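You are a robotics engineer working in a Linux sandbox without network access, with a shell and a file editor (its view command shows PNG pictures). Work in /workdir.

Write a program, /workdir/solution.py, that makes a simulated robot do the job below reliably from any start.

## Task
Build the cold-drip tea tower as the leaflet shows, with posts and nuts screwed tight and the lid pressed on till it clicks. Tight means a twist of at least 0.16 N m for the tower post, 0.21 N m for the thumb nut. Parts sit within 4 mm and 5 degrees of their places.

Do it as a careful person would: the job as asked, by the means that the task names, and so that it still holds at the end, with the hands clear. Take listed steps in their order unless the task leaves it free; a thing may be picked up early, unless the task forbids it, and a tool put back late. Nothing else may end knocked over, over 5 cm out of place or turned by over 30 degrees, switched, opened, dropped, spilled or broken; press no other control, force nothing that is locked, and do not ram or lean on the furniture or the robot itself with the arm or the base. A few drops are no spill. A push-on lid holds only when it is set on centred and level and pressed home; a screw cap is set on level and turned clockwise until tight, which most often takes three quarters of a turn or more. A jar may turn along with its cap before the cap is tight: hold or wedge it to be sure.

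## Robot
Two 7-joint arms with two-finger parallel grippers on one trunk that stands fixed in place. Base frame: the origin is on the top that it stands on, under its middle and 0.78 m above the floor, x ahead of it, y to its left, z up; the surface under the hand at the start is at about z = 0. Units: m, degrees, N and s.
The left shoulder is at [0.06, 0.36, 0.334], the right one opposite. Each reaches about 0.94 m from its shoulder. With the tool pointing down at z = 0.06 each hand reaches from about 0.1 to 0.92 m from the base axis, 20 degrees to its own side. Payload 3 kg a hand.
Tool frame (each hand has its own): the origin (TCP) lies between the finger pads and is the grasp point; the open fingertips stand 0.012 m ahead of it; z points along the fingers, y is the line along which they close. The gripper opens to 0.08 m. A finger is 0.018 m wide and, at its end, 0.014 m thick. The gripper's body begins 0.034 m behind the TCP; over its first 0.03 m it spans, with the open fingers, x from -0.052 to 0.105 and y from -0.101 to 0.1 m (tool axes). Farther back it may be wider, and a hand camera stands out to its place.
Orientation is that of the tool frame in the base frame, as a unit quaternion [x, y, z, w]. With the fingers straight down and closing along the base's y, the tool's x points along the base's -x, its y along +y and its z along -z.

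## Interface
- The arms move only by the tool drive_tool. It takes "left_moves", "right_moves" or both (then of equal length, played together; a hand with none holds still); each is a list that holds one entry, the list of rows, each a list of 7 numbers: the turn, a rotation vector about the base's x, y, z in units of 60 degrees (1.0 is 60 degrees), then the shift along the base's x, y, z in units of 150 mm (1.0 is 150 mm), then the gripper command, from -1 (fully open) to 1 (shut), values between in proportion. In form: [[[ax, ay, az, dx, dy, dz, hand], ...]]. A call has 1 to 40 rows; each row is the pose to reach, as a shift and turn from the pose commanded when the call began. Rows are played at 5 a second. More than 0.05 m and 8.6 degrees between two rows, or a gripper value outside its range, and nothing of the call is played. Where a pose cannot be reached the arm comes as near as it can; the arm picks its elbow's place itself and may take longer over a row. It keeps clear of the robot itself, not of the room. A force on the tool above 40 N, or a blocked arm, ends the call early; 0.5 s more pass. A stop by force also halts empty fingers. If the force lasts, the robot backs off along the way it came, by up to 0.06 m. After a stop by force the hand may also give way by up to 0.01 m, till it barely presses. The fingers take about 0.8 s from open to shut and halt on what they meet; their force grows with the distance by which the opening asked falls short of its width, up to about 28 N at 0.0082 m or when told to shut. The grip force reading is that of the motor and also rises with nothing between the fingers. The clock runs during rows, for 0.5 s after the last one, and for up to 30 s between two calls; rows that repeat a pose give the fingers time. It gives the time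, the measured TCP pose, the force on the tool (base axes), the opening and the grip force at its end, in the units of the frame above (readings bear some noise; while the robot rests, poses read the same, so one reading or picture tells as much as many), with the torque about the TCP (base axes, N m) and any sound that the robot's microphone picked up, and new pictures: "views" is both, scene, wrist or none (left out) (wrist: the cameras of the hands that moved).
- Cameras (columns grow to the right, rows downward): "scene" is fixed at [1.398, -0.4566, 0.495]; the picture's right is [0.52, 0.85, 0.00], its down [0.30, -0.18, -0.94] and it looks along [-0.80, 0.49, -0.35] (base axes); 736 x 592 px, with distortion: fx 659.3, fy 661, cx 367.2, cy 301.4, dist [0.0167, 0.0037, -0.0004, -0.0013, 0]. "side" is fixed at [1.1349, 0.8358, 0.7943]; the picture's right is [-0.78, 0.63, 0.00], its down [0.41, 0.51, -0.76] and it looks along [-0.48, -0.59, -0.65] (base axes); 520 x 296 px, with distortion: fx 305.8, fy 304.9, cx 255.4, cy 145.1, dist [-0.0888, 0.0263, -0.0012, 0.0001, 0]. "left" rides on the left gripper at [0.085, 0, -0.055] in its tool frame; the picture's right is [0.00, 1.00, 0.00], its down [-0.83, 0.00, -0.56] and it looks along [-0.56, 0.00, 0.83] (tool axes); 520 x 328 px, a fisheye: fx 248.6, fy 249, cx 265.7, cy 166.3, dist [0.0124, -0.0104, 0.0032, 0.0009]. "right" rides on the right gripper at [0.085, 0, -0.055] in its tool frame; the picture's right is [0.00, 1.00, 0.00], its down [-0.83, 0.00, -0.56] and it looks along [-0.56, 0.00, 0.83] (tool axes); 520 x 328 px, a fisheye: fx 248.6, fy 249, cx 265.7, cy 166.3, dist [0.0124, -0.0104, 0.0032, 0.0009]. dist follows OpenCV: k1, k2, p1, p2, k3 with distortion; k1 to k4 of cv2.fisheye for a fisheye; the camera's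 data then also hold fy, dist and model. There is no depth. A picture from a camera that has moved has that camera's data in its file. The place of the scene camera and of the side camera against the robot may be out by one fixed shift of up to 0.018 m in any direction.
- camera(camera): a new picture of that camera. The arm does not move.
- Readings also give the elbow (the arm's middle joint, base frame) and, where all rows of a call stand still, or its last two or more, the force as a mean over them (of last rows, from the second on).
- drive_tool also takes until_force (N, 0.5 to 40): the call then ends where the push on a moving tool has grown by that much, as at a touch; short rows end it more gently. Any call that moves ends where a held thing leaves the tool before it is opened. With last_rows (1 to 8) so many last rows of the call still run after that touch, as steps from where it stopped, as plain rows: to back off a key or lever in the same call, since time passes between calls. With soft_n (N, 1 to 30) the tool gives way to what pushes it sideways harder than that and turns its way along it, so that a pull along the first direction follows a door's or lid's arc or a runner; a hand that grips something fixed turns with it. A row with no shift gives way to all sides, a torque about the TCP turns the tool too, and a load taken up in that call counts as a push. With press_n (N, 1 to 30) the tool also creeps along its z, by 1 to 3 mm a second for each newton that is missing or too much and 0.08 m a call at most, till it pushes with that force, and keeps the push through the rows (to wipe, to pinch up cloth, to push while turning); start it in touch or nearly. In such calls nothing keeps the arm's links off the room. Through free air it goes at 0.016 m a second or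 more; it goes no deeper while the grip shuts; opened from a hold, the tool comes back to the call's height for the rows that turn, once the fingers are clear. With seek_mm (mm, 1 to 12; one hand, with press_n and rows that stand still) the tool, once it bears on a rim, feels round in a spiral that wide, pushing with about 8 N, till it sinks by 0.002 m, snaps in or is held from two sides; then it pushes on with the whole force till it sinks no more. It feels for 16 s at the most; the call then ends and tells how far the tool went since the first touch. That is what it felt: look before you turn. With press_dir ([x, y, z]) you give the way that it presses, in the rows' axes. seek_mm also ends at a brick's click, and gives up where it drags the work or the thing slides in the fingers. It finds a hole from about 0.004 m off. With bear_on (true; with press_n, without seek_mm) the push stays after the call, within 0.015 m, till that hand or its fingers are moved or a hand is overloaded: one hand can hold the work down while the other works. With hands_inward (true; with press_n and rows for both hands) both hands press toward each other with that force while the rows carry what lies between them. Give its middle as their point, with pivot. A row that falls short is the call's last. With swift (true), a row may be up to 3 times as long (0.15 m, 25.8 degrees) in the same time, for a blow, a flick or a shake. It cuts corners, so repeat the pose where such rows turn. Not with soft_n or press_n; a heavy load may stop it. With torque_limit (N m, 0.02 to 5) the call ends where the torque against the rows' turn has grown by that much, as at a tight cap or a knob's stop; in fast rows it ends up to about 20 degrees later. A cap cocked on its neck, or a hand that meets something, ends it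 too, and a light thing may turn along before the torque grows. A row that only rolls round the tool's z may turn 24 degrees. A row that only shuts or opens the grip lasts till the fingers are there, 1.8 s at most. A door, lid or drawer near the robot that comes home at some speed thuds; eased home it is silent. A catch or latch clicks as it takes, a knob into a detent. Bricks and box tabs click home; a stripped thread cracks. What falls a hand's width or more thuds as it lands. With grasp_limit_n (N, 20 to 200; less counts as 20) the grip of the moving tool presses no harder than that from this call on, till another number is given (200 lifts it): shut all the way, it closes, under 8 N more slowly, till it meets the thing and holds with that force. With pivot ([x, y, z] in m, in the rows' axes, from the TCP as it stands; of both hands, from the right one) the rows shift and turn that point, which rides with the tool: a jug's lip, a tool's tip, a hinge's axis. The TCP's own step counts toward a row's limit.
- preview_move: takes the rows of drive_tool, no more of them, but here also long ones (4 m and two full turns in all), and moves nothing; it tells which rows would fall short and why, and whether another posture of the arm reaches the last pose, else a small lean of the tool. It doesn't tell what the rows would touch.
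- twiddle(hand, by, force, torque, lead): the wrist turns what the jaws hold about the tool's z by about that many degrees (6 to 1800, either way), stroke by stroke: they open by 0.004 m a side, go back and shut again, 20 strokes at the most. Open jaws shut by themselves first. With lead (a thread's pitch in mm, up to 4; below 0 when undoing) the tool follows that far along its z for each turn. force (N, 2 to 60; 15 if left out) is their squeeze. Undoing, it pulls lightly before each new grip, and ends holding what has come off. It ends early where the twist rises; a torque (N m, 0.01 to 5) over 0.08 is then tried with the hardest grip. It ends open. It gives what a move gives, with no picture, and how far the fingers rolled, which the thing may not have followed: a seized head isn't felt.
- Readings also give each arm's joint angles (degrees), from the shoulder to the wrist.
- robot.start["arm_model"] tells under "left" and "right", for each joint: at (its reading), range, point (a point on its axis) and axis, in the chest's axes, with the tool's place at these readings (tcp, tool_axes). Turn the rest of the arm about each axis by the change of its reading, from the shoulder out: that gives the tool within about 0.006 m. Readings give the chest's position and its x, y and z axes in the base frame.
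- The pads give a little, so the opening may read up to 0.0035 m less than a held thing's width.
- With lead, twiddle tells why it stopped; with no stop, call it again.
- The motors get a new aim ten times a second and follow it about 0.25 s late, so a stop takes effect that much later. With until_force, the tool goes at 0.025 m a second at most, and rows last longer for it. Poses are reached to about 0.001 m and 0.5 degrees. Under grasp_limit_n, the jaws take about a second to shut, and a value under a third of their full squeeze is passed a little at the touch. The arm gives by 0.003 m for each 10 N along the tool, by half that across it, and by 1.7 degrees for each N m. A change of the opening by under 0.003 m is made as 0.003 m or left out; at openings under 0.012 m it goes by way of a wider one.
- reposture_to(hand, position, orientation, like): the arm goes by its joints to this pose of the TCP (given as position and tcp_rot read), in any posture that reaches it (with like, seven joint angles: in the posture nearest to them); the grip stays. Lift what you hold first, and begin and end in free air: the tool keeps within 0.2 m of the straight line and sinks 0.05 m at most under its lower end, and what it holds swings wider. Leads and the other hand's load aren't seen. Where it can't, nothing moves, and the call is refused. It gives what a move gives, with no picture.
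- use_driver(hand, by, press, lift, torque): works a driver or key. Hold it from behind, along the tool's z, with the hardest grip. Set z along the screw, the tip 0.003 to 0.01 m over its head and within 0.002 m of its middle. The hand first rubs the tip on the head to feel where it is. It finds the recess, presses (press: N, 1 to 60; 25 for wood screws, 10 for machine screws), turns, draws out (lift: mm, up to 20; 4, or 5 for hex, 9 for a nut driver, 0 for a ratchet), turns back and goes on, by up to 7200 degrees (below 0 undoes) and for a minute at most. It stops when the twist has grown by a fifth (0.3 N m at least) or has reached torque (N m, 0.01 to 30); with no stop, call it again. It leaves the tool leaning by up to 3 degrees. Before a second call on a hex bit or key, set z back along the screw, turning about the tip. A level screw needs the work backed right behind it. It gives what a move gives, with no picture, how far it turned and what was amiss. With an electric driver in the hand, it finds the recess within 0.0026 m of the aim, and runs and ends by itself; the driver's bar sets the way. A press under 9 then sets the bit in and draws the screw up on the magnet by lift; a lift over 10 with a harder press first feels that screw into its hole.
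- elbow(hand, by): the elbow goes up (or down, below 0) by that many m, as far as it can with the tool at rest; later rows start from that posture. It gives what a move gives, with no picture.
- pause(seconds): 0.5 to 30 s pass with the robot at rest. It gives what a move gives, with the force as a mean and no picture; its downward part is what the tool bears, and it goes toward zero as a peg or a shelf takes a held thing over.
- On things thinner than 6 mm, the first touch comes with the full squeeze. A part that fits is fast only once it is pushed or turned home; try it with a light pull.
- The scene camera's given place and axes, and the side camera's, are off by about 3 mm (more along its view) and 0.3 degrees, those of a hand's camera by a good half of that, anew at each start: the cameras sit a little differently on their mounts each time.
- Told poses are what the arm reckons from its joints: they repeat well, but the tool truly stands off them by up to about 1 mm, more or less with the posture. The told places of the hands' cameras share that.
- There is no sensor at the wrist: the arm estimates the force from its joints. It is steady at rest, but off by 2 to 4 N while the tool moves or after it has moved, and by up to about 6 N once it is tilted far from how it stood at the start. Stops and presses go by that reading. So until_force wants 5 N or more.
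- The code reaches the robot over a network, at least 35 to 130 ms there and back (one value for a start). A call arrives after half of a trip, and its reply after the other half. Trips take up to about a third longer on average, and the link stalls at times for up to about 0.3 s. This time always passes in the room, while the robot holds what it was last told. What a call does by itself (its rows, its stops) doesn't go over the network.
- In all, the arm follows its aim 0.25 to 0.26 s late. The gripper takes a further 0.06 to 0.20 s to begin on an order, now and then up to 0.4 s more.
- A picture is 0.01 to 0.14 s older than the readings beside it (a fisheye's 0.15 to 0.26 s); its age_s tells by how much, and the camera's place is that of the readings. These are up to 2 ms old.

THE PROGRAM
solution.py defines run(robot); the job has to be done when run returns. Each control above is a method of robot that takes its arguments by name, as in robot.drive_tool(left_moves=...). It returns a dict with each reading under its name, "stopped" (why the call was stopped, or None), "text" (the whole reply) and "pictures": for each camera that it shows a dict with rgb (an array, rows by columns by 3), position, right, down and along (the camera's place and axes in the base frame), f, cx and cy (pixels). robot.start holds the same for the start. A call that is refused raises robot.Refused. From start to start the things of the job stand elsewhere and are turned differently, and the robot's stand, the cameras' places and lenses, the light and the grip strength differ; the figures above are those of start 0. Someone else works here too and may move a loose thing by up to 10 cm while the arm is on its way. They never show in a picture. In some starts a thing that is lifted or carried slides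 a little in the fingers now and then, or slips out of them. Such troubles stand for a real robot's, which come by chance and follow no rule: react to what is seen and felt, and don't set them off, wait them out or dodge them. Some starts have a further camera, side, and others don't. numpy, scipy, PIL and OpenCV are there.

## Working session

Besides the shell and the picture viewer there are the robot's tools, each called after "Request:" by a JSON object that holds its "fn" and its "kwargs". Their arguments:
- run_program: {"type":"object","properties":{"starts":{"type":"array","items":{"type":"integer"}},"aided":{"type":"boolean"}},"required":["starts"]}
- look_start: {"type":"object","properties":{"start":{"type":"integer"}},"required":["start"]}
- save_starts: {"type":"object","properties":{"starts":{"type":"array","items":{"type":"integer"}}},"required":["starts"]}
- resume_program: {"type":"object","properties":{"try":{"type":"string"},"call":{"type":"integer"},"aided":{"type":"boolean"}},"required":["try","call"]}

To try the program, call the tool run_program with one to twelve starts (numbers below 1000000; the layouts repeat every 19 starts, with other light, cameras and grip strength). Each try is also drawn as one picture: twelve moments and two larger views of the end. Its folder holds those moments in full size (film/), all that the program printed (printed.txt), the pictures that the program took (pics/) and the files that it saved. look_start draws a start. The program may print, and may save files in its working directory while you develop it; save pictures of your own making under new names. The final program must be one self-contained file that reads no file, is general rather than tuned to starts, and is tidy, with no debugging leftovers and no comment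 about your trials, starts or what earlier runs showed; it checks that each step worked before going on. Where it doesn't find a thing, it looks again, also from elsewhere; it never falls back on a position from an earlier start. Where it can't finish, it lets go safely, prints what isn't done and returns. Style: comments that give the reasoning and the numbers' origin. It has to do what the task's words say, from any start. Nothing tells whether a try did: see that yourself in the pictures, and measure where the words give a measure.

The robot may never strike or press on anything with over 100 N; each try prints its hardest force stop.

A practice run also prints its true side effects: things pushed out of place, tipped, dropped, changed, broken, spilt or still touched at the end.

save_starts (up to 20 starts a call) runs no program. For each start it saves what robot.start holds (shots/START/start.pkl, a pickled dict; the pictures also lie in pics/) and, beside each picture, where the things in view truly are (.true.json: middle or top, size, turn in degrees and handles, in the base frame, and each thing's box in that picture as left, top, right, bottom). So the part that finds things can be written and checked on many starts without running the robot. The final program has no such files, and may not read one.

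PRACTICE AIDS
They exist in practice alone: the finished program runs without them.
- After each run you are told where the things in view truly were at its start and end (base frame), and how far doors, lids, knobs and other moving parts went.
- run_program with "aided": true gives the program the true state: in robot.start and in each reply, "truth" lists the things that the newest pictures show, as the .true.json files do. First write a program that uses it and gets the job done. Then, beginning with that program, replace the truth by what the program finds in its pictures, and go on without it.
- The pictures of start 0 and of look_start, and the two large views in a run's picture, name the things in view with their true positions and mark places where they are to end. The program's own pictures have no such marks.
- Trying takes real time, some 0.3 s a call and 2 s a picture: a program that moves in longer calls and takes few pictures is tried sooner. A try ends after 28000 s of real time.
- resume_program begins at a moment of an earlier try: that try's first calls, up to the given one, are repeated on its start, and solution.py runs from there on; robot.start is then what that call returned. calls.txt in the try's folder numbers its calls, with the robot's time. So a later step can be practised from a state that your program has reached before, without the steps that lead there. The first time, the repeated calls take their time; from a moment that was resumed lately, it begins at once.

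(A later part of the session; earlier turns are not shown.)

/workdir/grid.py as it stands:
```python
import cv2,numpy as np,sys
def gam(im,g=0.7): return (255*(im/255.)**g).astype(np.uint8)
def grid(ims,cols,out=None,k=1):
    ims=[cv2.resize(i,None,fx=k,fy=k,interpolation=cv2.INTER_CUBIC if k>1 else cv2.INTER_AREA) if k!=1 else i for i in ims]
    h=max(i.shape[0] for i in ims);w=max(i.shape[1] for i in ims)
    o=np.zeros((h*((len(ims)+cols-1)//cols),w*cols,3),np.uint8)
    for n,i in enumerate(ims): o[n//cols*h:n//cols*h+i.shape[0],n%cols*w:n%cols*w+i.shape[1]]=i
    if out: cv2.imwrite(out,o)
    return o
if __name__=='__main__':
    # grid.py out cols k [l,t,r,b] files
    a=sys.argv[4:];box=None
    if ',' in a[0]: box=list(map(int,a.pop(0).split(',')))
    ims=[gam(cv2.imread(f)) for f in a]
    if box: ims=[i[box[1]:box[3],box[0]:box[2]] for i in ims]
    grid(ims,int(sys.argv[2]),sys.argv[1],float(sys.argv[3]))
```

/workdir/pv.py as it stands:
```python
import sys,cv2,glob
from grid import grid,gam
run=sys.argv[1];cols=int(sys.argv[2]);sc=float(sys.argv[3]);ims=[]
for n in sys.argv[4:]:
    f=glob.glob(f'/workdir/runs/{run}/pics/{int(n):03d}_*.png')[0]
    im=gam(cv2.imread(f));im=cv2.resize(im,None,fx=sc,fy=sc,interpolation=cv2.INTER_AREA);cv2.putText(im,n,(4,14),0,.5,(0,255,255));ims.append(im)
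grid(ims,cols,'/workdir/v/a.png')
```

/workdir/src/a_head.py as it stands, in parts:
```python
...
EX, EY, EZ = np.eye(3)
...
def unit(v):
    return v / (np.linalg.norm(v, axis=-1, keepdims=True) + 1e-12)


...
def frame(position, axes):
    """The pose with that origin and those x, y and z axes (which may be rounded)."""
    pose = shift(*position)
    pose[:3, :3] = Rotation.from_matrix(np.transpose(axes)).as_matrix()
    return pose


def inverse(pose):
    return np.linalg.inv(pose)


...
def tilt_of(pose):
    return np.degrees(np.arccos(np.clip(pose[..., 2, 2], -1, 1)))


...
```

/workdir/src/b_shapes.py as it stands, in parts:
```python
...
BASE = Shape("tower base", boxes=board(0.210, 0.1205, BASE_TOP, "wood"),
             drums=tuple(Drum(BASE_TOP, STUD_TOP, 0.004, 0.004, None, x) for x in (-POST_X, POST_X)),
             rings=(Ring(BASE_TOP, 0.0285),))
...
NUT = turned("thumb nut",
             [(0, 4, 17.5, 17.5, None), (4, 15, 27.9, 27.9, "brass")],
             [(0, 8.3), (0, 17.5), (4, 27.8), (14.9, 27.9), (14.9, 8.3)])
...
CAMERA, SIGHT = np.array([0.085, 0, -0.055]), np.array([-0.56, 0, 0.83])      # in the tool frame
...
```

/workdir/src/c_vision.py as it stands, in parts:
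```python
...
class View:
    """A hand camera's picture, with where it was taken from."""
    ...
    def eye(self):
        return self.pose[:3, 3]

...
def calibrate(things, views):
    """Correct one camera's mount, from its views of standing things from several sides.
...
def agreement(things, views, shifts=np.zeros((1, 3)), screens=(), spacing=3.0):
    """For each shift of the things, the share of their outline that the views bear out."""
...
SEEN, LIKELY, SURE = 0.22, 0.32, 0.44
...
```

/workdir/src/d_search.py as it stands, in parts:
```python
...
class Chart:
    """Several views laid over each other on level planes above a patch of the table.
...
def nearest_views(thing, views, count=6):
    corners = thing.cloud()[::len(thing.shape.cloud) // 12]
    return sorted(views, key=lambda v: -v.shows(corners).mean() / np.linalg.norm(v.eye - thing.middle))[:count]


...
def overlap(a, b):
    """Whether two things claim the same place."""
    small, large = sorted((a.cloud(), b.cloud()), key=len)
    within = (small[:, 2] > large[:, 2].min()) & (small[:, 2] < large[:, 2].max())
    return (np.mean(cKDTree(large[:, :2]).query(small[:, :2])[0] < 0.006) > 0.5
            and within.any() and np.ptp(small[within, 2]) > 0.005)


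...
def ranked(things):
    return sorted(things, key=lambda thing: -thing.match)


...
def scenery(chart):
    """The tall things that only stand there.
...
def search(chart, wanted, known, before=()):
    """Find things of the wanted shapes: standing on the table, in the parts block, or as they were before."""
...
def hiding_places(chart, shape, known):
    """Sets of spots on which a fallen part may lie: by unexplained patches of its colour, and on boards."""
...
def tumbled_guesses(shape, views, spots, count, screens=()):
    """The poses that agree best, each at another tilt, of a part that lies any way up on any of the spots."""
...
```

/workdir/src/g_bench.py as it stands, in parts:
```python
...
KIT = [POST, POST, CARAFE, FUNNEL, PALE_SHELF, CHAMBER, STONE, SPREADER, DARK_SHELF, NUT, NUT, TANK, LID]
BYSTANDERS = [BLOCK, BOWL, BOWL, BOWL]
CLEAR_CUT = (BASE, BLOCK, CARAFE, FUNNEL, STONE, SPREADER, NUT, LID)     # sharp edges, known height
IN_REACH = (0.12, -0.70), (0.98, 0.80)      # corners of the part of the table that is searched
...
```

View /workdir/v/a.png

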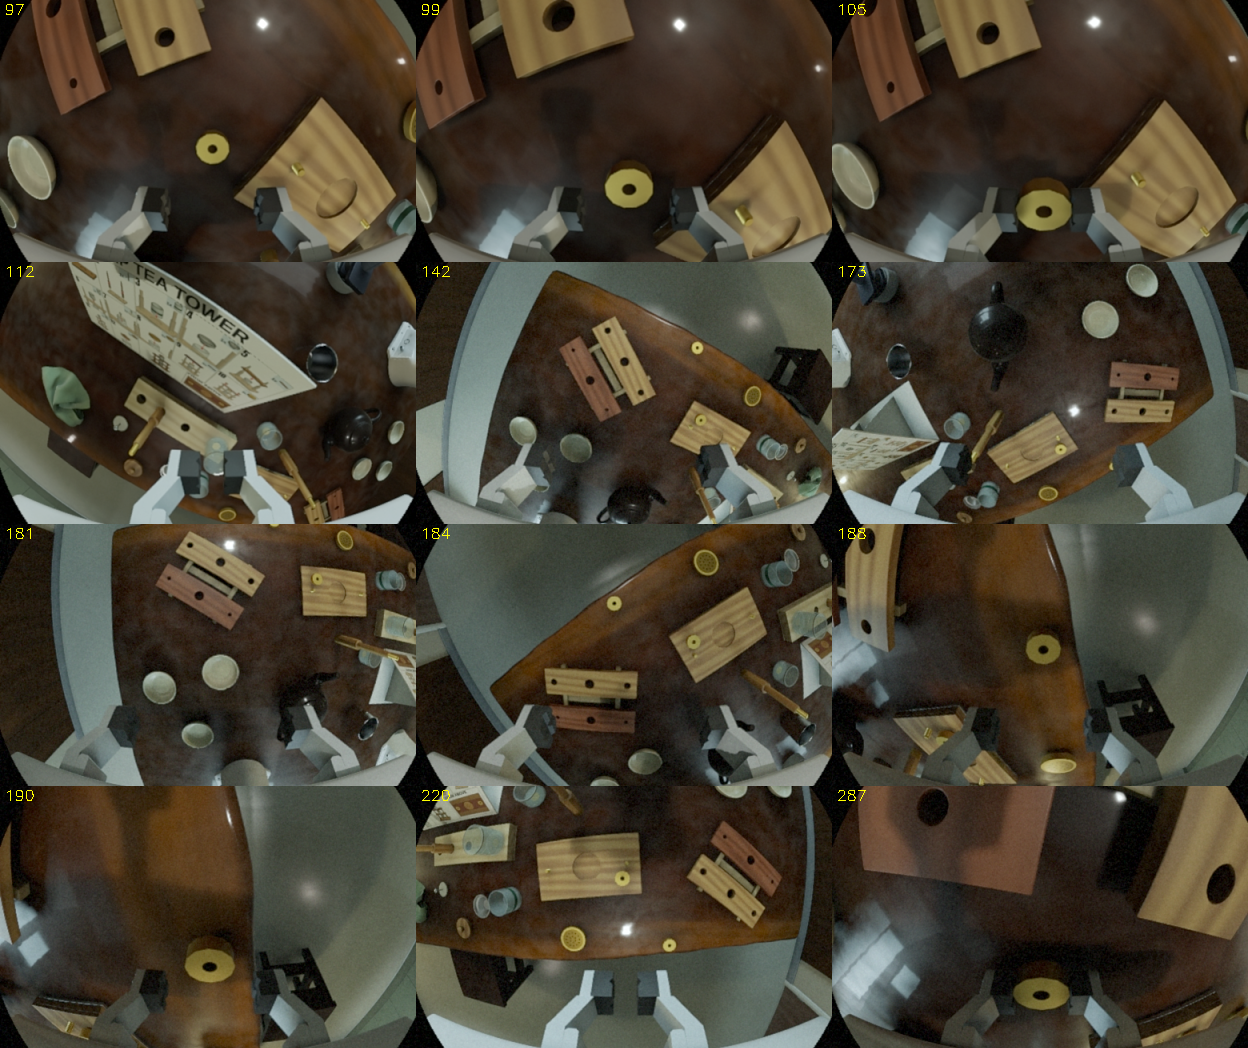

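```bash
cd /workdir; cat src/d_search.py
```

```text
# ---------------------------------------------------------------- finding things on the table

class Chart:
    """Several views laid over each other on level planes above a patch of the table.

    An outline is sharp only on the plane at its own height, where all views agree on it;
    reflections and things of another height smear out.
    """
    CELL = 0.002

    def __init__(self, views, low, high):
        xs, ys = (np.arange(a, b, self.CELL) for a, b in zip(low, high))
        self.ground = np.dstack([*np.meshgrid(xs, ys), np.zeros((len(ys), len(xs)))])
        self.views, self.corners = views, (low, high)
        self.fields = {}

    def layers(self, z):
        """Each view's picture of the plane at height z, and a weight that favours steep, near sight."""
        rows, columns = self.ground.shape[:2]
        coarse = cv2.resize(self.ground, (columns // 3, rows // 3)) + z * EZ
        for view in self.views:
            ray = view.eye - coarse
            steep = np.clip(unit(ray)[..., 2], 0, 1) ** 3 / np.linalg.norm(ray, axis=-1)
            pixels, steep = (cv2.resize(a.astype(np.float32), (columns, rows))
                             for a in (view.project(coarse), steep))
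            yield (cv2.remap(view.image, pixels, None, cv2.INTER_LINEAR),
                   cv2.remap(view.open_area, pixels, None, cv2.INTER_NEAREST) * steep)

    def edges(self, z):
        level = round(z / 0.004)
        if level not in self.fields:
            total, weights = 0, 0.2
            for image, weight in self.layers(level * 0.004):
                total = total + edge_field(image, 2.5 * View.FAINT) * weight[..., None]
                weights = weights + weight
            self.fields[level] = total * (self.table / weights)[..., None]
        return self.fields[level]

    def matches(self, z, points, tangents):
        """For each cell, how well a level outline at height z, centred there, is borne out."""
        cells = np.round(points[:, :2] / self.CELL).astype(int)
        half = np.abs(cells).max()
        kernel = np.zeros((2 * half + 1, 2 * half + 1, 2), np.float32)
        np.add.at(kernel, (cells[:, 1] + half, cells[:, 0] + half), -doubled(tangents) / len(points))
        return sum(cv2.filter2D(self.edges(z)[..., k], -1, kernel[..., k], borderType=cv2.BORDER_CONSTANT)
                   for k in (0, 1))

    def colour(self, z):
        """The plane's colour, taken from the darker views: a glint on the table is in few of them."""
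        total, weights = 0, 1e-9
        for image, weight in self.layers(z):
            weight = weight / (image.sum(2) / 100 + 0.3) ** 2
            total, weights = total + image * weight[..., None], weights + weight
        return cv2.GaussianBlur(total / weights[..., None], (0, 0), 2)

    def best(self, poses, scores, count):
        """The likeliest of the poses shifted along the table, given a chart of scores for each; 2 cm apart."""
        top, which = -np.inf, 0
        for index, score in enumerate(scores):
            top, which = np.maximum(top, score), np.where(score > top, index, which)
        rows, columns = np.nonzero((top >= cv2.dilate(top, np.ones((21, 21)))) * self.table)
        return [shift(*self.ground[rows[k], columns[k]]) @ poses[which[rows[k], columns[k]]]
                for k in np.argsort(-top[rows, columns])[:count]]

    def by_edges(self, shape, poses, count):
        """Where the edges that a shape shows from above are borne out, in layers up to 0.12 m."""
        def score(pose):
            points, tangents = shape.edges(apply(inverse(pose), EZ), 0.002)
            points, tangents = apply(pose, points), unit((tangents @ pose[:3, :3].T)[:, :2])
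            layer = np.round(points[:, 2] / 0.008)
            return sum(np.mean(part) * self.matches(points[part, 2].mean(), points[part], tangents[part])
                       for part in (layer == k for k in range(16)) if np.mean(part) > 0.1)
        return self.best(poses, map(score, poses), count)

    def by_patch(self, image, footprint, yaws, count):
        """Where an image of the table is brighter on a footprint than in the 2.4 cm around it."""
        def score(pose):
            cells = np.round(apply(pose, footprint)[:, :2] / self.CELL).astype(int)
            half = np.abs(cells).max() + 15
            inside = np.zeros((2 * half + 1, 2 * half + 1), np.float32)
            inside[cells[:, 1] + half, cells[:, 0] + half] = 1
            inside = cv2.morphologyEx(inside, cv2.MORPH_CLOSE, np.ones((7, 7)))
            around = cv2.dilate(inside, cv2.getStructuringElement(cv2.MORPH_ELLIPSE, (25, 25))) - inside
            return cv2.filter2D(image.astype(np.float32), -1, inside / inside.sum() - around / around.sum(),
                                borderType=cv2.BORDER_CONSTANT)
        poses = [turn(yaw * EZ) for yaw in yaws]
        return self.best(poses, map(score, poses), count)

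    @cached_property
    def bare(self):
        """True where the table itself shows: it is redder than all but the dark shelf."""
        colour = self.colour(0) + 2
        return colour[..., 0] > 1.3 * colour[..., 1]

    @cached_property
    def table(self):
        """1 within the table's rim; on the robot's side it goes on to the end of the chart."""
        solid = cv2.morphologyEx(self.bare.astype(np.uint8), cv2.MORPH_OPEN, np.ones((5, 5)))
        rims = cv2.findContours(solid, cv2.RETR_EXTERNAL, cv2.CHAIN_APPROX_SIMPLE)[0]
        if not rims:
            raise Failed("the table is not to be seen")
        rim = max(rims, key=cv2.contourArea)
        return cv2.fillConvexPoly(0 * solid, cv2.convexHull(np.vstack([rim, rim * np.int32([0, 1])])), 1)

    def clear_of(self, things):
        """0 under the things, 1 elsewhere."""
        clear = np.ones(self.ground.shape[:2], np.uint8)
        for thing in things:
            cells = (thing.cloud() - self.ground[0, 0])[:, :2] / self.CELL
            cv2.fillConvexPoly(clear, cv2.convexHull(cells.astype(np.int32)), 0)
        return clear

    def free_spots(self, things, radius, offsets):
        """The roomiest spot of each 4 cm square, if the table is free within the radius at these offsets from it."""
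        room = cv2.distanceTransform(self.bare * self.table * self.clear_of(things), cv2.DIST_L2, 3) * self.CELL
        room = np.min([np.roll(room, cells, (1, 0)) for cells in (-offsets[:, :2] / self.CELL).astype(int)], 0)
        squares = (self.ground[..., :2] // 0.04).astype(int) @ (100, 1)
        cells = tuple(np.transpose(maximum_position(room, squares, np.unique(squares))))
        return self.ground[cells][room[cells] > radius]

    def blackness(self, z):
        """1 where all views are as dark as the table but not brown; a white glint doesn't change red less blue."""
        total, weights = 0, 0.3
        for image, weight in self.layers(z):
            red, green, blue = cv2.split(cv2.GaussianBlur(image, (0, 0), 1.5))
            wood = self.bare & (weight > 0)
            if wood.any():
                brown, bright = (tone / max(np.median(tone[wood]), 1) for tone in (red - blue, green))
                total = total + weight * np.clip(1.5 - 2 * brown, 0, 1) * np.clip(2.3 - bright, 0, 1)
                weights = weights + weight
        return total / weights * self.table


def spins(shape):
    """The turns about its own axis that leave a shape looking the same."""
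    return np.array([turn(yaw * EZ) for yaw in range(0, 360, 10 if shape.is_round else 180)])


def resting(shape, tilt, yaws):
    """Poses of a thing that touches the table at that tilt, with its middle over the origin."""
    pose = turn(tilt * EY) @ shift(z=-shape.height / 2)
    pose = shift(z=-apply(pose, shape.cloud)[:, 2].min()) @ pose
    return [turn(yaw * EZ) @ pose for yaw in yaws]


def freedom(thing):
    """How a thing on the table may be off: shelves lean on their rest, toppled things on anything."""
    toppled = thing.shape.is_round and tilt_of(thing.pose) > 1
    return LOOSE if toppled or thing.shape in SHELVES else STANDING


def nearest_views(thing, views, count=6):
    corners = thing.cloud()[::len(thing.shape.cloud) // 12]
    return sorted(views, key=lambda v: -v.shows(corners).mean() / np.linalg.norm(v.eye - thing.middle))[:count]


def judge(thing, views, screens=()):
    """Rate the thing's pose by its edges, and by its colours, which can halve the rating."""
    tints = [likeness(colour, stuff) for stuff, colour in colours(thing, views, screens).items()]
    thing.match = agreement([thing], views, screens=screens)[0] * (1 + np.prod(tints)) / 2


def settle(guess, views, slack=None, screens=()):
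    """Fit a guess to the pictures and rate it."""
    views, floor = nearest_views(guess, views), guess.cloud()[:, 2].min()
    slack = freedom(guess) if slack is None else slack
    fit([guess], views, slack, screens, (9, 7, 6, 5, 4, 3, 2, 1.5) if slack is LOOSE else (4, 3, 2))
    judge(guess, views, screens)
    if guess.shape.is_round:        # a fit that has left its support, or sunk into the table, is a chance match
        lowest = guess.cloud()[:, 2].min()
        guess.match *= 0.5 + 0.5 / (1 + ((lowest - floor) / 0.01) ** 4 + (min(lowest, 0) / 0.004) ** 4)
        guess.match *= 1 - 0.06 * tilt_of(guess.pose) / 180     # in a tie: a part seldom lands upside down
    return guess


def overlap(a, b):
    """Whether two things claim the same place."""
    small, large = sorted((a.cloud(), b.cloud()), key=len)
    within = (small[:, 2] > large[:, 2].min()) & (small[:, 2] < large[:, 2].max())
    return (np.mean(cKDTree(large[:, :2]).query(small[:, :2])[0] < 0.006) > 0.5
            and within.any() and np.ptp(small[within, 2]) > 0.005)


def alike(a, b):
    """Whether two things are one and the same, as far as an overview can tell."""
    return (a.shape is b.shape and np.linalg.norm(a.middle - b.middle) < 0.01
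            and np.linalg.norm(swing(a.pose[:3, 2], b.pose[:3, 2])) < 10)


def stands_in_block(thing):
    """A post would hardly, and a vessel cannot, stand upright anywhere else."""
    return thing.shape in BLOCK_SEATS and tilt_of(thing.pose) < 5 and thing.pose[2, 3] > 0.002


def ranked(things):
    return sorted(things, key=lambda thing: -thing.match)


def choose(guesses, wanted, known):
    """Give each wanted shape its best guess, the surest first, on a spot that is still free."""
    wanted, chosen = list(wanted), []
    for guess in ranked(guesses):
        rivals = [thing for thing in (*known, *chosen)
                  if not (thing.shape is BLOCK and guess.shape in BLOCK_SEATS)]
        if guess.match > SEEN and guess.shape in wanted and not any(overlap(guess, r) for r in rivals):
            wanted.remove(guess.shape)
            chosen.append(guess)
    return chosen


def find_leaflet(chart):
    """The chart gives the line of the paper's lower edge; its sides tell where along that line it stands."""
    paper = Chart([view.paper() for view in chart.views], *chart.corners)
    paper.table = cv2.erode(chart.table, np.ones((15, 15)))     # the floor beyond the rim is pale too
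    guesses = [Thing(LEAFLET, pose)
               for pose in paper.by_edges(LEAFLET, resting(LEAFLET, LEAFLET_LEAN, range(-60, 61, 2)), 8)]
    for guess, step in product(guesses, (0.005, 0.002)):
        views = [view.blurred(guess.middle, step) for view in nearest_views(guess, paper.views)]
        slide([guess], views, np.outer(step * np.arange(-30, 31), guess.pose[:3, 1]))
        fit([guess], paper.views, STANDING, reaches=(12, 9, 6))
    return ranked(settle(guess, paper.views) for guess in guesses)[0]


def scenery(chart):
    """The tall things that only stand there.

    Teapot and beaker mirror the table and hardly show an edge: they are found as black patches,
    the beaker's being its mouth, which has a rim.
    """
    place, = chart.by_patch(chart.blackness(0.06), TEAPOT.cloud, range(0, 180, 10), 1)
    leaflet, teapot = find_leaflet(chart), Thing(TEAPOT, place)
    mouths = chart.by_patch(chart.blackness(BEAKER.height) * chart.clear_of([teapot]), BEAKER.cloud, [0], 3)
    rim = ranked(settle(Thing(BEAKER_RIM, pose), chart.views, screens=[leaflet]) for pose in mouths)[0]
    return [leaflet, teapot, Thing(BEAKER, rim.pose)]


def chart_guesses(chart, shape):
    """Where the chart shows a thing's edges as they are when it stands, or those of a lying post."""
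    poses = resting(shape, 0, [0] if shape.is_round else range(0, 180, 4))
    if shape in SHELVES:        # they lie on the table, on a 12 mm rest, or on other things
        poses = np.concatenate([shift(z=z) @ poses for z in (0.008, 0.028)])
    places = chart.by_edges(shape, poses, 6 if shape.is_round else 3)
    if shape is POST:
        places += chart.by_edges(POST, resting(POST, 90, range(0, 360, 5)), 4)
    return [Thing(shape, pose) for pose in places]


def seated_guesses(chart, block):
    """The parts that may stand in the block. They and its empty holes tell which way round it stands."""
    ways = [[settle(Thing(BLOCK, pose), chart.views),
             *(settle(Thing(shape, pose @ seat), chart.views) for shape in BLOCK_SEATS for seat in BLOCK_SEATS[shape])]
            for pose in block.pose @ spins(BLOCK)]
    right_way, *parts = max(ways, key=lambda way: sum(max(thing.match - SEEN, 0) for thing in way))
    block.pose = right_way.pose
    return parts


def search(chart, wanted, known, before=()):
    """Find things of the wanted shapes: standing on the table, in the parts block, or as they were before."""
    guesses = [guess for shape in dict.fromkeys(wanted) for guess in chart_guesses(chart, shape)]
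    guesses += [copy(thing) for thing in before if thing.shape in wanted]
    guesses = [settle(guess, chart.views) for guess in guesses]
    for block in choose(guesses, [BLOCK], known):
        guesses += seated_guesses(chart, block)
    return choose(guesses, wanted, known)


def hiding_places(chart, shape, known):
    """Sets of spots on which a fallen part may lie: by unexplained patches of its colour, and on boards."""
    coloured = showing(chart.colour(min(shape.height / 2, 0.025)), [*shape.patches][-1])
    coloured = cv2.morphologyEx(coloured, cv2.MORPH_CLOSE, np.ones((11, 11)))       # over print and bands
    coloured = cv2.morphologyEx(coloured, cv2.MORPH_TOPHAT, np.ones((45, 45)))      # no part is 9 cm wide
    for place in chart.by_patch(coloured * chart.table * chart.clear_of(known), shape.cloud, [0], 8):
        yield place[:3, 3] + level_shifts(0.028, 0.004)
    for thing in known:
        if thing.shape in (BASE, BLOCK, *SHELVES):
            low, high, _ = thing.shape.boxes[0]
            yield apply(thing.pose, lattice(spaced(low[0], high[0], 0.004), spaced(low[1], high[1], 0.004), [high[2]]))


def tumbled_guesses(shape, views, spots, count, screens=()):
    """The poses that agree best, each at another tilt, of a part that lies any way up on any of the spots."""
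    middle, best = spots.mean(0), []
    rough = [view.blurred(middle, 0.0012) for view in nearest_views(Thing(shape, shift(*middle)), views, 4)]
    for tilt in range(0, 181, 18) if shape.is_round else [0]:
        yaws = spaced(0, 360, 18 / (np.sin(np.radians(tilt)) + 0.01))[1:] if shape.is_round else range(0, 180, 4)
        tried = [Thing(shape, shift(*middle) @ pose) for pose in resting(shape, tilt, yaws)]
        for thing in tried:
            thing.match = slide([thing], rough, spots - middle, screens)
        best.append(ranked(tried)[0])
    return [settle(thing, views, LOOSE, screens) for thing in ranked(best)[:count]]
```

```bash
cd /workdir && cat src/c_vision.py
```

```text
# ---------------------------------------------------------------- pictures

def sample(image, pixels):
    """The image's values at pixel positions of any shape (..., 2)."""
    flat = pixels.reshape(-1, 2).astype(np.float32)
    rows = -(-len(flat) // 4096)        # remap takes at most 32767 columns
    if not rows:
        return np.zeros(pixels.shape[:-1] + image.shape[2:], image.dtype)
    where = np.resize(flat, (rows, min(len(flat), 4096), 2))
    values = cv2.remap(image, where, None, cv2.INTER_LINEAR)
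    return values.reshape(-1, *image.shape[2:])[:len(flat)].reshape(pixels.shape[:-1] + image.shape[2:])


def edge_field(image, faint):
    """Each pixel's edge direction as (cos, sin) of twice its angle, so that its sign drops out.

    The length goes to 1 for edges clearly stronger than faint, which makes the field
    indifferent to the light; against clutter a template scores about 0.
    """
    gx = cv2.Sobel(image, cv2.CV_32F, 1, 0, scale=1 / 8)
    gy = cv2.Sobel(image, cv2.CV_32F, 0, 1, scale=1 / 8)
    ones = np.ones(3, np.float32)
    xx, xy, yy = (gx * gx) @ ones, (gx * gy) @ ones, (gy * gy) @ ones
    return np.dstack([xx - yy, 2 * xy]) / (xx + yy + faint ** 2)[..., None]


def doubled(normals):
    x, y = normals[..., 0], normals[..., 1]
    return np.stack([x * x - y * y, 2 * x * y], -1)


class View:
    """A hand camera's picture, with where it was taken from."""
    FAINT = 3.0     # grey levels per pixel: about three times the gradient of the grain
    CONE = 62       # the fisheye's picture ends this far from its axis

    def __init__(self, picture, tool, opening, mount, load=None):
        self.tool = tool
        self.load, self.load_then = load, copy(load)
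        self.hand = Thing(Shape("hand", boxes=hand_boxes(opening)[:FINGER_BOXES + 1]), tool)
        self.told = frame(picture["position"], [picture["right"], picture["down"], picture["along"]])
        self.mount = mount      # this camera's correction, shared by all of its views
        self.focal = np.array([picture["f"], picture.get("fy", picture["f"])])
        self.centre = np.array([picture["cx"], picture["cy"]])
        self.bend = np.append(np.asarray(picture["dist"])[::-1], 1.0)
        self.image = cv2.GaussianBlur(picture["rgb"].astype(np.float32), (0, 0), 0.6)
        self.edges = edge_field(self.image, self.FAINT * np.sqrt(3))

    def paper(self):
        """This view in black and white: white where it is pale, with the print wiped off."""
        view = copy(self)
        pale = cv2.morphologyEx(np.float32(showing(self.image, "glass") > 0.3), cv2.MORPH_CLOSE, np.ones((9, 9)))
        view.image = np.dstack([100 * cv2.GaussianBlur(pale, (0, 0), 1)] * 3)
        view.edges = edge_field(view.image, self.FAINT * np.sqrt(3))
        return view

    def blurred(self, point, width):
        """This view with its edges spread by that width at a point, so that rough guesses score too."""
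        view = copy(self)
        view.edges = cv2.GaussianBlur(self.edges, (0, 0), width * self.focal[0] / np.linalg.norm(point - self.eye))
        return view

    @property
    def pose(self):
        return self.told @ self.mount

    @property
    def eye(self):
        return self.pose[:3, 3]

    def project(self, points):
        pose = self.pose
        local = (points - pose[:3, 3]) @ pose[:3, :3]
        aside = np.hypot(local[..., 0], local[..., 1]) + 1e-12
        angle = np.minimum(np.arctan2(aside, local[..., 2]), 1.5)
        scale = angle * np.polyval(self.bend, angle ** 2) / aside
        return local[..., :2] * scale[..., None] * self.focal + self.centre

    def within(self, pixels):
        size = np.array(self.image.shape[1::-1])
        aside = np.linalg.norm((pixels - self.centre) / self.focal, axis=-1)
        return ((pixels > 3) & (pixels < size - 4)).all(-1) & (aside < np.radians(self.CONE))

    def shows(self, points, screens=()):
        """Which points are in the picture and behind neither the hand nor one of the screens."""
        shown = self.within(self.project(points)) & ~self.hand.hides(points, self.eye, grow=0.0015)
        for screen in screens:
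            shown &= ~(self.load_then if screen is self.load else screen).hides(points, self.eye)
        return shown

    @cached_property
    def open_area(self):
        """1 where the picture shows the room, 0 on the hand and outside the lens's circle."""
        rows, columns = self.image.shape[:2]
        area = self.within(np.dstack(np.meshgrid(np.arange(columns), np.arange(rows)))).astype(np.uint8)
        for low, high, _ in self.hand.shape.boxes:
            for y in np.linspace(low[1], high[1], 9)[:-1]:     # in slices, as the lens bends lines
                corners = lattice((low[0], high[0]), (y, y + (high[1] - low[1]) / 8), (low[2], high[2]))
                outline = self.project(apply(self.tool, corners)).astype(np.int32)
                cv2.fillConvexPoly(area, cv2.convexHull(outline), 0)
        return cv2.erode(area, np.ones((9, 9))).astype(np.float32)

    def outline(self, things, screens=(), spacing=3.0):
        """The things' visible edge points, about spacing pixels apart, and their normals in the picture."""
        points, tangents = [], []
        for thing in things:
            step = spacing * np.linalg.norm(thing.middle - self.eye) / self.focal[0]
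            spots, along = thing.shape.edges(apply(inverse(thing.pose), self.eye), step)
            spots = apply(thing.pose, spots)
            shown = self.shows(spots, [s for s in (*things, *screens) if s is not thing])
            points.append(spots[shown])
            tangents.append(along[shown] @ thing.pose[:3, :3].T)
        points, tangents = np.concatenate(points), np.concatenate(tangents)
        along = unit(self.project(points + 1e-4 * tangents) - self.project(points))
        return points, along[:, ::-1] * (1, -1)

    def nearest_edges(self, points, normals, reach):
        """For each point, how many pixels along its normal the likeliest edge lies, and how clear it is."""
        steps = np.arange(-np.ceil(reach) - 1.5, np.ceil(reach) + 1.6, 0.5)
        across = self.project(points)[:, None] + steps[:, None] * normals[:, None]
        beside = (normals[:, ::-1] * (1, -1))[:, None]
        profile = sum(sample(self.image, across + k * beside) for k in (-1, 0, 1)) / 3
        slope = np.linalg.norm(profile[:, 2:] - profile[:, :-2], axis=-1) / np.sqrt(3)
        before, at, after, steps = slope[:, :-2], slope[:, 1:-1], slope[:, 2:], steps[2:-2]
        clear = at ** 2 / (at ** 2 + (1.5 * self.FAINT) ** 2) * ((at >= before) & (at > after))
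        best = np.arange(len(points)), np.argmax(clear * np.exp(-(steps / reach) ** 2), 1)
        bow = np.minimum(before[best] + after[best] - 2 * at[best], -1e-6)
        return steps[best[1]] + np.clip((before[best] - after[best]) / bow, -1, 1) / 4, clear[best]

    def pull(self, points, normals):
        """Pixels along the normals for each metre that the points move along x, y and z."""
        here = self.project(points)
        return np.stack([((self.project(points + 1e-5 * axis) - here) * normals).sum(1) / 1e-5
                         for axis in (EX, EY, EZ)], 1)


# ---------------------------------------------------------------- fitting models to pictures

# How far a pose may be expected to be off: along x, y, z (m) and about them (degrees).
# The 0.7 mm in height allows for the arm's own error of up to 1 mm.
STANDING = np.array([0.02, 0.02, 0.0007, 0.05, 0.05, 10])
LOOSE = np.array([0.02, 0.02, 0.02, 15, 15, 15])
EDGE_NOISE = 1.0        # pixels; more than a single edge's scatter, as neighbours err alike


def edge_equations(view, points, normals, about, reach):
    """Weighted rows of (pixels per shift and per degree about a point) = (pixels missing)."""
    miss, clear = view.nearest_edges(points, normals, reach)
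    pull = view.pull(points, normals)
    rows = np.hstack([pull, np.radians(np.cross(points - about, pull))])
    weight = np.sqrt(clear) / (1 + (2.5 * miss / reach) ** 2) / EDGE_NOISE
    return rows * weight[:, None], miss * weight


def fit(things, views, slack, screens=(), reaches=(5, 4, 3, 2, 1.5), about=None):
    """Move the things, as one rigid body, till their edges lie on those in the views.

    slack is a vector like STANDING, or a 6 x n matrix whose columns are the likely motions.
    """
    modes = np.diag(slack) if np.ndim(slack) == 1 else slack
    about = things[0].middle if about is None else about
    used = np.zeros(modes.shape[1])
    for reach in reaches:
        outlines = [(view, *view.outline(things, screens)) for view in views]
        moved = np.eye(4)
        for _ in range(2):
            rows, miss = map(np.concatenate, zip(*(
                edge_equations(view, apply(moved, points), normals, about, reach)
                for view, points, normals in outlines)))
            rows = rows @ modes
            change = np.linalg.solve(rows.T @ rows + np.eye(len(used)), rows.T @ miss - used)
            used += change
            step = modes @ change
            moved = shift(*step[:3]) @ turn(step[3:], about) @ moved
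            about = about + step[:3]
        for thing in things:
            thing.pose = moved @ thing.pose


def calibrate(things, views):
    """Correct one camera's mount, from its views of standing things from several sides.

    A camera that sits off its place shows a thing off to another side for each turn of the
    hand, whereas the thing stays put; that it stands on the table gives the camera's height.
    """
    mount = views[0].mount
    slack = np.array([0.002, 0.002, 0.003, 0.2, 0.2, 0.2])      # the mounts' stated scatter
    used = np.append(mount[:3, 3], turn_between(np.eye(4), mount)) / slack
    for reach in (5, 4, 3, 2, 2, 1.5, 1.5):
        normal, wanted = np.eye(6), -used
        for thing in things:
            fit([thing], views, STANDING, things, reaches=(reach,))
            own, camera, miss = [np.eye(6)], [np.zeros((6, 6))], [-np.eye(6)[2] * thing.pose[2, 3] / STANDING[2]]
            for view in views:
                rows, missing = edge_equations(view, *view.outline([thing], things), thing.middle, reach)
                turns = rows[:, 3:] + np.radians(np.cross(thing.middle - view.eye, rows[:, :3]))
                own.append(rows * STANDING)
                camera.append(-np.hstack([rows[:, :3] @ view.pose[:3, :3], turns @ view.pose[:3, :3]]) * slack)
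                miss.append(missing)
            own, camera, miss = map(np.concatenate, (own, camera, miss))
            camera -= own @ np.linalg.lstsq(own, camera)[0]     # leave out what moving the thing explains
            normal += camera.T @ camera
            wanted = wanted + camera.T @ miss
        used = used + np.linalg.solve(normal, wanted)
        mount[:] = shift(*(used * slack)[:3]) @ turn((used * slack)[3:])


def agreement(things, views, shifts=np.zeros((1, 3)), screens=(), spacing=3.0):
    """For each shift of the things, the share of their outline that the views bear out."""
    total, count = np.zeros(len(shifts)), 10      # a few points alone prove nothing
    for view in views:
        points, normals = view.outline(things, screens, spacing)
        found = sample(view.edges, view.project(points + shifts[:, None]))
        total += np.einsum("spk,pk->s", found, doubled(normals))
        count += len(points)
    return total / count


def slide(things, views, shifts, screens=()):
    """Move the things by that one of the shifts which agrees best; gives the agreement."""
    scores = agreement(things, views, shifts, screens, spacing=5.0)
    for thing in things:
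        thing.pose = shift(*shifts[np.argmax(scores)]) @ thing.pose
    return scores.max()


def level_shifts(reach, step):
    side = spaced(-reach, reach, step)
    return lattice(side, side, [0.0])


def colours(thing, views, screens=()):
    """The median colour that the views show on each of the thing's materials."""
    found = {}
    for stuff, patch in thing.shape.patches.items():
        points = apply(thing.pose, patch)
        seen = np.concatenate([sample(view.image, view.project(points[view.shows(points, (thing, *screens))]))
                               for view in views])
        if len(seen) >= 5 * len(views):
            found[stuff] = np.median(seen, 0)
    return found


# Each material's log(red / green) and log(blue / green) in the hand cameras, and the
# difference that counts as half a match: about twice what light and colour cast make.
TINTS = {"wood": ((0.28, -0.70), (0.20, 0.40)), "red wood": ((0.54, -0.50), (0.22, 0.35)),
         "light wood": ((0.10, -0.46), (0.20, 0.30)), "brass": ((0.25, -1.30), (0.30, 0.60)),
         "glass": ((-0.08, -0.22), (0.20, 0.30)), "steel": ((0.0, -0.22), (0.25, 0.35)),
         "white": ((0.02, -0.22), (0.20, 0.30))}
# Agreements: clutter gives about 0.1, a look-alike or a wrong way up 0.2 to 0.4, the thing itself 0.4 to 0.8.
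SEEN, LIKELY, SURE = 0.22, 0.32, 0.44


def likeness(colour, stuff):
    middle, spread = TINTS[stuff]
    tint = np.log((colour[..., ::2] + 2) / (colour[..., 1:2] + 2))
    return 1 / (1 + (((tint - middle) / spread) ** 2).sum(-1) ** 2)


def showing(colour, stuff):
    """1 where a material shows; the dark table has no tint to go by."""
    return likeness(colour, stuff) * np.clip(colour[..., 1] / 50, 0, 1)
```

```bash
cd /workdir && cat src/b_shapes.py
```

```text
# ---------------------------------------------------------------- models of the things

# A drum is a cylinder or cone along z; a ring is a circle that shows as an edge.
Drum = namedtuple("Drum", "low high r_low r_high stuff x", defaults=(0.0,))
Box = namedtuple("Box", "low high stuff", defaults=(None,))
Ring = namedtuple("Ring", "z radius x", defaults=(0.0,))


def circle(ring, step):
    """Points and tangents round a ring."""
    count = int(np.clip(2 * np.pi * ring.radius / step, 12, 120))
    angle = np.arange(count) * 2 * np.pi / count
    out = np.stack([np.cos(angle), np.sin(angle), 0 * angle], 1)
    return out * ring.radius + (ring.x, 0, ring.z), np.cross(EZ, out)


def line(a, b, step):
    """Points and tangents along a straight edge."""
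    count = int(np.clip(np.linalg.norm(b - a) / step, 1, 80))
    share = (np.arange(count)[:, None] + 0.5) / count
    return a + share * (b - a), np.tile(unit(b - a), (count, 1))


def lattice(*axes):
    return np.stack(np.meshgrid(*axes, indexing="ij"), -1).reshape(-1, len(axes))


def spaced(low, high, step):
    return np.linspace(low, high, int(np.ceil(abs(high - low) / step)) + 1)


@dataclass(eq=False)
class Shape:
    """A solid whose origin is the middle of its foot, with z up."""
    name: str
    drums: tuple = ()
    boxes: tuple = ()
    rings: tuple = ()

    @cached_property
    def cloud(self):
        """Points that fill the solid, closer together than a finger is thick."""
        points = [lattice(*(spaced(a, b, 0.009) for a, b in zip(box.low, box.high)))
                  for box in self.boxes]
        for drum in self.drums:
            for z in spaced(drum.low, drum.high, 0.007):
                radius = np.interp(z, drum[:2], drum[2:4])
                radii = spaced(radius, 0, 0.009) if z in drum[:2] else [radius]
                points += [circle(Ring(z, r, drum.x), 0.006)[0] for r in radii]
        return np.concatenate(points)

    @cached_property
    def height(self):
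        return self.cloud[:, 2].max()

    @cached_property
    def radius(self):
        return np.hypot(*self.cloud[:, :2].T).max()

    @property
    def is_round(self):
        return not self.boxes

    def hides(self, points, eye, grow=-0.0004):
        """Which points lie behind the solid as seen from eye.

        The solid is shrunk a little by default so that its own edges stay in view.
        """
        ray = points - eye
        ray[np.abs(ray) < 1e-9] = 1e-9
        hidden = np.zeros(len(points), bool)
        for box in self.boxes:
            a, b = (np.subtract(box.low, grow) - eye) / ray, (np.add(box.high, grow) - eye) / ray
            enter, leave = np.minimum(a, b).max(1), np.maximum(a, b).min(1)
            hidden |= np.maximum(enter, 0) < np.minimum(leave, 1)
        flat = (ray[:, :2] ** 2).sum(1)
        for drum in self.drums:
            off = eye[:2] - (drum.x, 0)
            nearest = -(ray[:, :2] @ off) / flat
            radius = min(drum.r_low, drum.r_high) + grow
            half = np.sqrt(np.maximum(nearest ** 2 - (off @ off - radius ** 2) / flat, 0))
            a, b = (drum.low - grow - eye[2]) / ray[:, 2], (drum.high + grow - eye[2]) / ray[:, 2]
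            enter = np.maximum(nearest - half, np.minimum(a, b))
            leave = np.minimum(nearest + half, np.maximum(a, b))
            hidden |= np.maximum(enter, 0) < np.minimum(leave, 1)
        return hidden

    def edges(self, eye, step):
        """Points and tangents of the edges and outlines that show from eye."""
        pieces = [circle(ring, step) for ring in self.rings]
        for drum in self.drums:
            off = eye[:2] - (drum.x, 0)
            distance = np.linalg.norm(off)
            if distance > 1.2 * max(drum.r_low, drum.r_high):
                spread = np.arccos(drum.r_high / distance)
                for angle in np.arctan2(off[1], off[0]) + np.array([-spread, spread]):
                    out = np.array([np.cos(angle), np.sin(angle), 0])
                    pieces.append(line(out * drum.r_low + (drum.x, 0, drum.low),
                                       out * drum.r_high + (drum.x, 0, drum.high), step))
        for box in self.boxes:
            corners = lattice(*zip(box.low, box.high))
            pieces += [line(corners[i], corners[i | bit], step)
                       for i in range(8) for bit in (1, 2, 4) if not i & bit]
        points, tangents = map(np.concatenate, zip(*pieces))
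        shown = ~self.hides(points, eye)
        return points[shown], tangents[shown]

    @cached_property
    def patches(self):
        """Points well inside the faces, by material: where its colour is read."""
        found = {}
        for low, high, stuff in self.boxes:
            top = lattice(*(np.linspace(a + 0.008, b - 0.008, 6) for a, b in zip(low[:2], high[:2])),
                          [high[2]])
            found.setdefault(stuff, []).append(top)
        for drum in self.drums:
            rings = (Ring(drum.high, 0.65 * drum.r_high, drum.x),
                     Ring(drum.low, 0.65 * drum.r_low, drum.x),
                     Ring(np.mean(drum[:2]), np.mean(drum[2:4]), drum.x))
            found.setdefault(drum.stuff, []).extend(circle(ring, 0.005)[0] for ring in rings)
        return {stuff: np.concatenate(points) for stuff, points in found.items() if stuff}


def turned(name, drums, rings):
    """A round part from sizes in mm: drums (z from, z to, diameters, material), rings (z, diameter)."""
    return Shape(name,
                 drums=tuple(Drum(a / 1000, b / 1000, c / 2000, d / 2000, stuff)
                             for a, b, c, d, stuff in drums),
                 rings=tuple(Ring(z / 1000, d / 2000) for z, d in rings))


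def board(length, width, height, stuff=None):
    return (Box((-length / 2, -width / 2, 0), (length / 2, width / 2, height), stuff),)


# The kit's sizes, taken from close pictures and from the gripper's opening on each part.
POST_X = 0.080          # studs and shelf holes lie this far from the middle
BASE_TOP = 0.020
STUD_TOP = 0.034
BLOCK_TOP = 0.034
POST_HOLES, CHAMBER_HOLE, TANK_HOLE = (-0.110, -0.055), 0.015, 0.105    # along the parts block

BASE = Shape("tower base", boxes=board(0.210, 0.1205, BASE_TOP, "wood"),
             drums=tuple(Drum(BASE_TOP, STUD_TOP, 0.004, 0.004, None, x) for x in (-POST_X, POST_X)),
             rings=(Ring(BASE_TOP, 0.0285),))
BLOCK = Shape("parts block", boxes=board(0.280, 0.080, BLOCK_TOP, "light wood"),
              rings=(*(Ring(BLOCK_TOP, 0.013, x) for x in POST_HOLES),
                     *(Ring(BLOCK_TOP, 0.0105, x) for x in (CHAMBER_HOLE, TANK_HOLE))))
PALE_SHELF, DARK_SHELF = (
    Shape(name, boxes=board(0.200, 0.058, 0.012, stuff),
          rings=(Ring(0.012, 0.0106), Ring(0.012, hole, -POST_X), Ring(0.012, hole, POST_X)))
    for name, stuff, hole in (("pale shelf", "wood", 0.00755), ("dark shelf", "red wood", 0.0045)))
POST = turned("tower post",     # its lowest part is an octagon, 22 across the flats
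              [(0, 95, 23, 23, "wood"), (95, 194, 14.2, 14.2, "wood"), (194, 196, 14, 11.5, None),
               (196, 221, 8, 8, None)],
              [(0, 23), (95, 23), (195, 13), (196, 8), (221, 6.6)])
CARAFE = turned("tea carafe",
                [(0, 4, 48, 55, "glass"), (4, 62, 55, 55, "glass")],
                [(3.8, 55.2), (21.8, 55.2), (33.8, 55.4), (62, 55), (62, 49)])
FUNNEL = turned("steel funnel",
                [(0, 16, 28, 45, "steel"), (16, 27, 56.5, 57.5, "steel")],
                [(0, 28), (16, 45), (16, 56.5), (27, 57.5), (27, 52.6)])
CHAMBER, TANK = (
    turned(name,
           [(0, 8, 6, 20, None), (8, neck, 20, 20, "brass"),
            (neck, neck + 4, wide - 6, wide, "glass"), (neck + 4, top, wide, wide, "glass")],
           [(8, 20), (neck + 4, wide), (top, wide), (top, wide - 6.3)])
    for name, wide, neck, top in (("leaf chamber", 52, 22, 72), ("water tank", 58, 26, 104)))
STONE = turned("filter stone",
               [(0, 6, 42, 42, "white"), (6, 27, 4, 4, None), (27, 36.5, 10.5, 12, None)],
               [(2, 42), (6, 42.3), (36.3, 12)])
SPREADER = turned("drip spreader",
                  [(0, 7.5, 44, 44, "brass"), (7.5, 18.2, 54, 54, "brass")],
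                  [(0, 40), (7.5, 43.5), (7.5, 54), (18.2, 54.2), (18.2, 45.6)])
NUT = turned("thumb nut",
             [(0, 4, 17.5, 17.5, None), (4, 15, 27.9, 27.9, "brass")],
             [(0, 8.3), (0, 17.5), (4, 27.8), (14.9, 27.9), (14.9, 8.3)])
LID = turned("tank lid",
             [(0, 8, 51, 51, "wood"), (8, 15.5, 58, 58, "wood"), (15.5, 31, 14, 18, None)],
             [(0, 47), (8.3, 58), (15.3, 57.5), (29.5, 17.5)])

# Things on the table that the arms must only keep clear of.
TEAPOT = Shape("teapot", drums=(Drum(0, 0.108, 0.066, 0.066, None), Drum(0.108, 0.135, 0.04, 0.015, None)),
               boxes=(Box((-0.13, -0.015, 0.02), (0.13, 0.015, 0.108)),))
BEAKER = turned("steel beaker", [(0, 104, 54, 75, None)], [])
BEAKER_RIM = turned("beaker's rim", [(103, 104, 75, 75, None)], [(104, 75)])
BOWL = turned("tea bowl", [(0, 31, 50, 86, "white")], [(30, 86)])
LEAFLET = Shape("leaflet", boxes=board(0.305, 0.420, 0.001, "white"))
LEAFLET_LEAN = 60

SHELVES, VESSELS = (PALE_SHELF, DARK_SHELF), (CHAMBER, TANK)
BLOCK_SEATS = {POST: [shift(x, 0, 0.004) for x in POST_HOLES],
               CHAMBER: [shift(CHAMBER_HOLE, 0, 0.012)], TANK: [shift(TANK_HOLE, 0, 0.008)]}


@dataclass(eq=False)
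class Thing:
    shape: Shape
    pose: np.ndarray
    match: float = 0.0      # how well its model agreed with the last pictures, 0 to 1

    @property
    def name(self):
        return self.shape.name

    @property
    def middle(self):
        return self.at(self.shape.height / 2)

    def at(self, z, x=0.0):
        return apply(self.pose, (x, 0, z))

    def cloud(self):
        return apply(self.pose, self.shape.cloud)

    def moved(self, motion):
        return Thing(self.shape, motion @ self.pose)

    def hides(self, points, eye, **options):
        back = inverse(self.pose)
        return self.shape.hides(apply(back, points), apply(back, eye), **options)


CAMERA, SIGHT = np.array([0.085, 0, -0.055]), np.array([-0.56, 0, 0.83])      # in the tool frame
FINGER_BOXES = 6


def hand_boxes(opening):
    """The hand as boxes in the tool frame: the fingers first, then the body and what it carries."""
    half = opening / 2
    fingers = [((-0.0095, half, -0.010), (0.0095, half + 0.014, 0.012)),
               ((-0.0105, half + 0.005, -0.022), (0.0105, half + 0.022, -0.010)),
               ((-0.0105, half + 0.008, -0.037), (0.0105, half + 0.030, -0.022))]
    fingers += [((a[0], -b[1], a[2]), (b[0], -a[1], b[2])) for a, b in fingers]
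    body = [((-0.022, -0.101, -0.062), (0.022, 0.101, -0.034)),     # palm
            ((-0.030, -0.104, -0.125), (0.030, 0.104, -0.062)),
            ((-0.052, -0.018, -0.092), (-0.020, 0.018, -0.049)),    # box on its back
            ((-0.045, -0.090, -0.165), (0.045, 0.090, -0.112)),     # flange with its handle
            ((0.072, -0.015, -0.090), (0.113, 0.015, -0.046)),      # camera
            ((0.050, -0.006, -0.100), (0.072, 0.006, -0.074)),      # its strut
            ((0.030, -0.006, -0.110), (0.050, 0.006, -0.087))]
    return tuple(Box(a, b) for a, b in fingers + body)
```

```bash
cd /workdir && cat runs/032_start119/pics/142_left.json; echo; cat >> dev.py <<'E'
def pic_views(run,a,b,M,opening=0.04):
    """Views from a plain run's pics a..b"""
    out=[];z=unit(np.array([-.56,0,.83]));C=frame(CAMERA,[EY,np.cross(z,EY),z])
    for f in sorted(glob.glob(f'/workdir/runs/{run}/pics/*.json'),key=lambda f:int(os.path.basename(f).split('_')[0])):
        n,side=os.path.basename(f)[:-5].split('_')[:2]
        if a<=int(n)<=b and side in M:
            p=json.load(open(f));p['rgb']=cv2.imread(f[:-5]+'.png')[...,::-1].copy();p.setdefault('f',p.get('fx'))
            v=View(p,frame(p['position'],[p['right'],p['down'],p['along']])@inverse(C),opening,M[side]);v.side,v.n=side,int(n);out.append(v)
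    return out
E
cat > t20.py <<'E'
from dev import *
M={'left':np.eye(4),'right':np.eye(4)}
V=pic_views('032_start119',1,39,M,.08);C=pic_views('032_start119',40,65,M,.08)
ch=Chart(V,*IN_REACH);fx=scenery(ch);base=search(ch,[BASE],fx);L=search(ch,KIT+BYSTANDERS,fx+base)
for s in M:
    vs=[v for v in V if v.side==s];cs=[v for v in C if v.side==s]
    mk=[t for t in L+base if t.shape in CLEAR_CUT and tilt_of(t.pose)<1 and agreement([t],nearest_views(t,vs))>SEEN]
    calibrate(mk,vs);calibrate([t for t in mk if agreement([t],cs)>1.5*SEEN],vs+cs)
pickle.dump(M,open('m119.pkl','wb'))
V=pic_views('032_start119',112,142,M)
ch=Chart(V,*IN_REACH);fx=scenery(ch);base=search(ch,[BASE],fx);L=search(ch,KIT+BYSTANDERS,fx+base)
for t in base+L: print(t.name,t.middle,round(t.match,2))
known=base+[t for t in L if t.match>SURE]
for spots in hiding_places(ch,NUT,known):
    g=ranked(tumbled_guesses(NUT,V,spots,4))[0];print(spots.mean(0),g.middle,round(g.match,2),round(tilt_of(g.pose)),[k.name for k in known if overlap(g,k)])
E
time python t20.py
```

```text
{"position": [0.7204, 0.4502, 0.4693], "right": [0.5025, -0.8646, -0.0038], "down": [-0.8376, -0.488, 0.2457], "along": [-0.2143, -0.1202, -0.9693], "f": 248.6, "cx": 265.7, "cy": 166.3, "fy": 249.0, "dist": [0.0124, -0.0104, 0.0032, 0.0009], "model": "fisheye", "age_s": 0.2}
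tower base [0.6332 0.1397 0.0179] 0.8
parts block [ 0.5563 -0.1724  0.0176] 0.82
pale shelf [0.6826 0.4404 0.0182] 0.82
drip spreader [0.7848 0.1036 0.0092] 0.8
leaf chamber [0.4724 0.0247 0.0371] 0.78
dark shelf [0.6062 0.4881 0.0183] 0.77
filter stone [ 0.6552 -0.3139  0.0183] 0.76
tea bowl [0.4297 0.4403 0.0154] 0.74
tea carafe [ 0.6952 -0.0482  0.0315] 0.74
tea bowl [0.2492 0.5003 0.0156] 0.73
tank lid [ 0.7673 -0.2289  0.0154] 0.73
tea bowl [0.3892 0.5903 0.0158] 0.71
steel funnel [ 0.7068 -0.1306  0.0138] 0.71
thumb nut [0.7988 0.3108 0.0074] 0.62
water tank [ 0.5645 -0.0678  0.061 ] 0.53
tower post [ 0.5523 -0.2273  0.1148] 0.49
[0.816 0.096 0.   ] [0.8221 0.0972 0.0161] 0.25 49 []
[0.508 0.118 0.   ] [0.5071 0.1149 0.0214] 0.2 89 []
[0.81  0.288 0.   ] [0.7989 0.3104 0.0074] 0.63 3 ['thumb nut']
[0.78  0.562 0.   ] [0.7968 0.5826 0.026 ] 0.11 115 []
[0.778 0.694 0.   ] [ 0.7674  0.7148 -0.0123] 0.08 105 []
[ 0.45  -0.186  0.   ] [ 0.48  -0.169  0.019] 0.17 109 []
[0.81  0.332 0.   ] [0.7989 0.3104 0.0074] 0.63 3 ['thumb nut']
[0.784 0.632 0.   ] [0.7946 0.6399 0.0268] 0.08 119 []
[0.6332 0.1397 0.0209] [0.6585 0.2104 0.0287] 0.69 11 ['tower base']
[ 0.5563 -0.1724  0.0346] [ 0.5504 -0.2825  0.0384] 0.26 5 []
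[0.6825 0.4405 0.0242] [0.6697 0.4672 0.0336] 0.25 95 ['pale shelf']
[0.6061 0.4881 0.0243] [0.5997 0.5129 0.032 ] 0.18 72 ['dark shelf']
real	1m17.049s
user	1m16.933s
sys	0m1.509s
```

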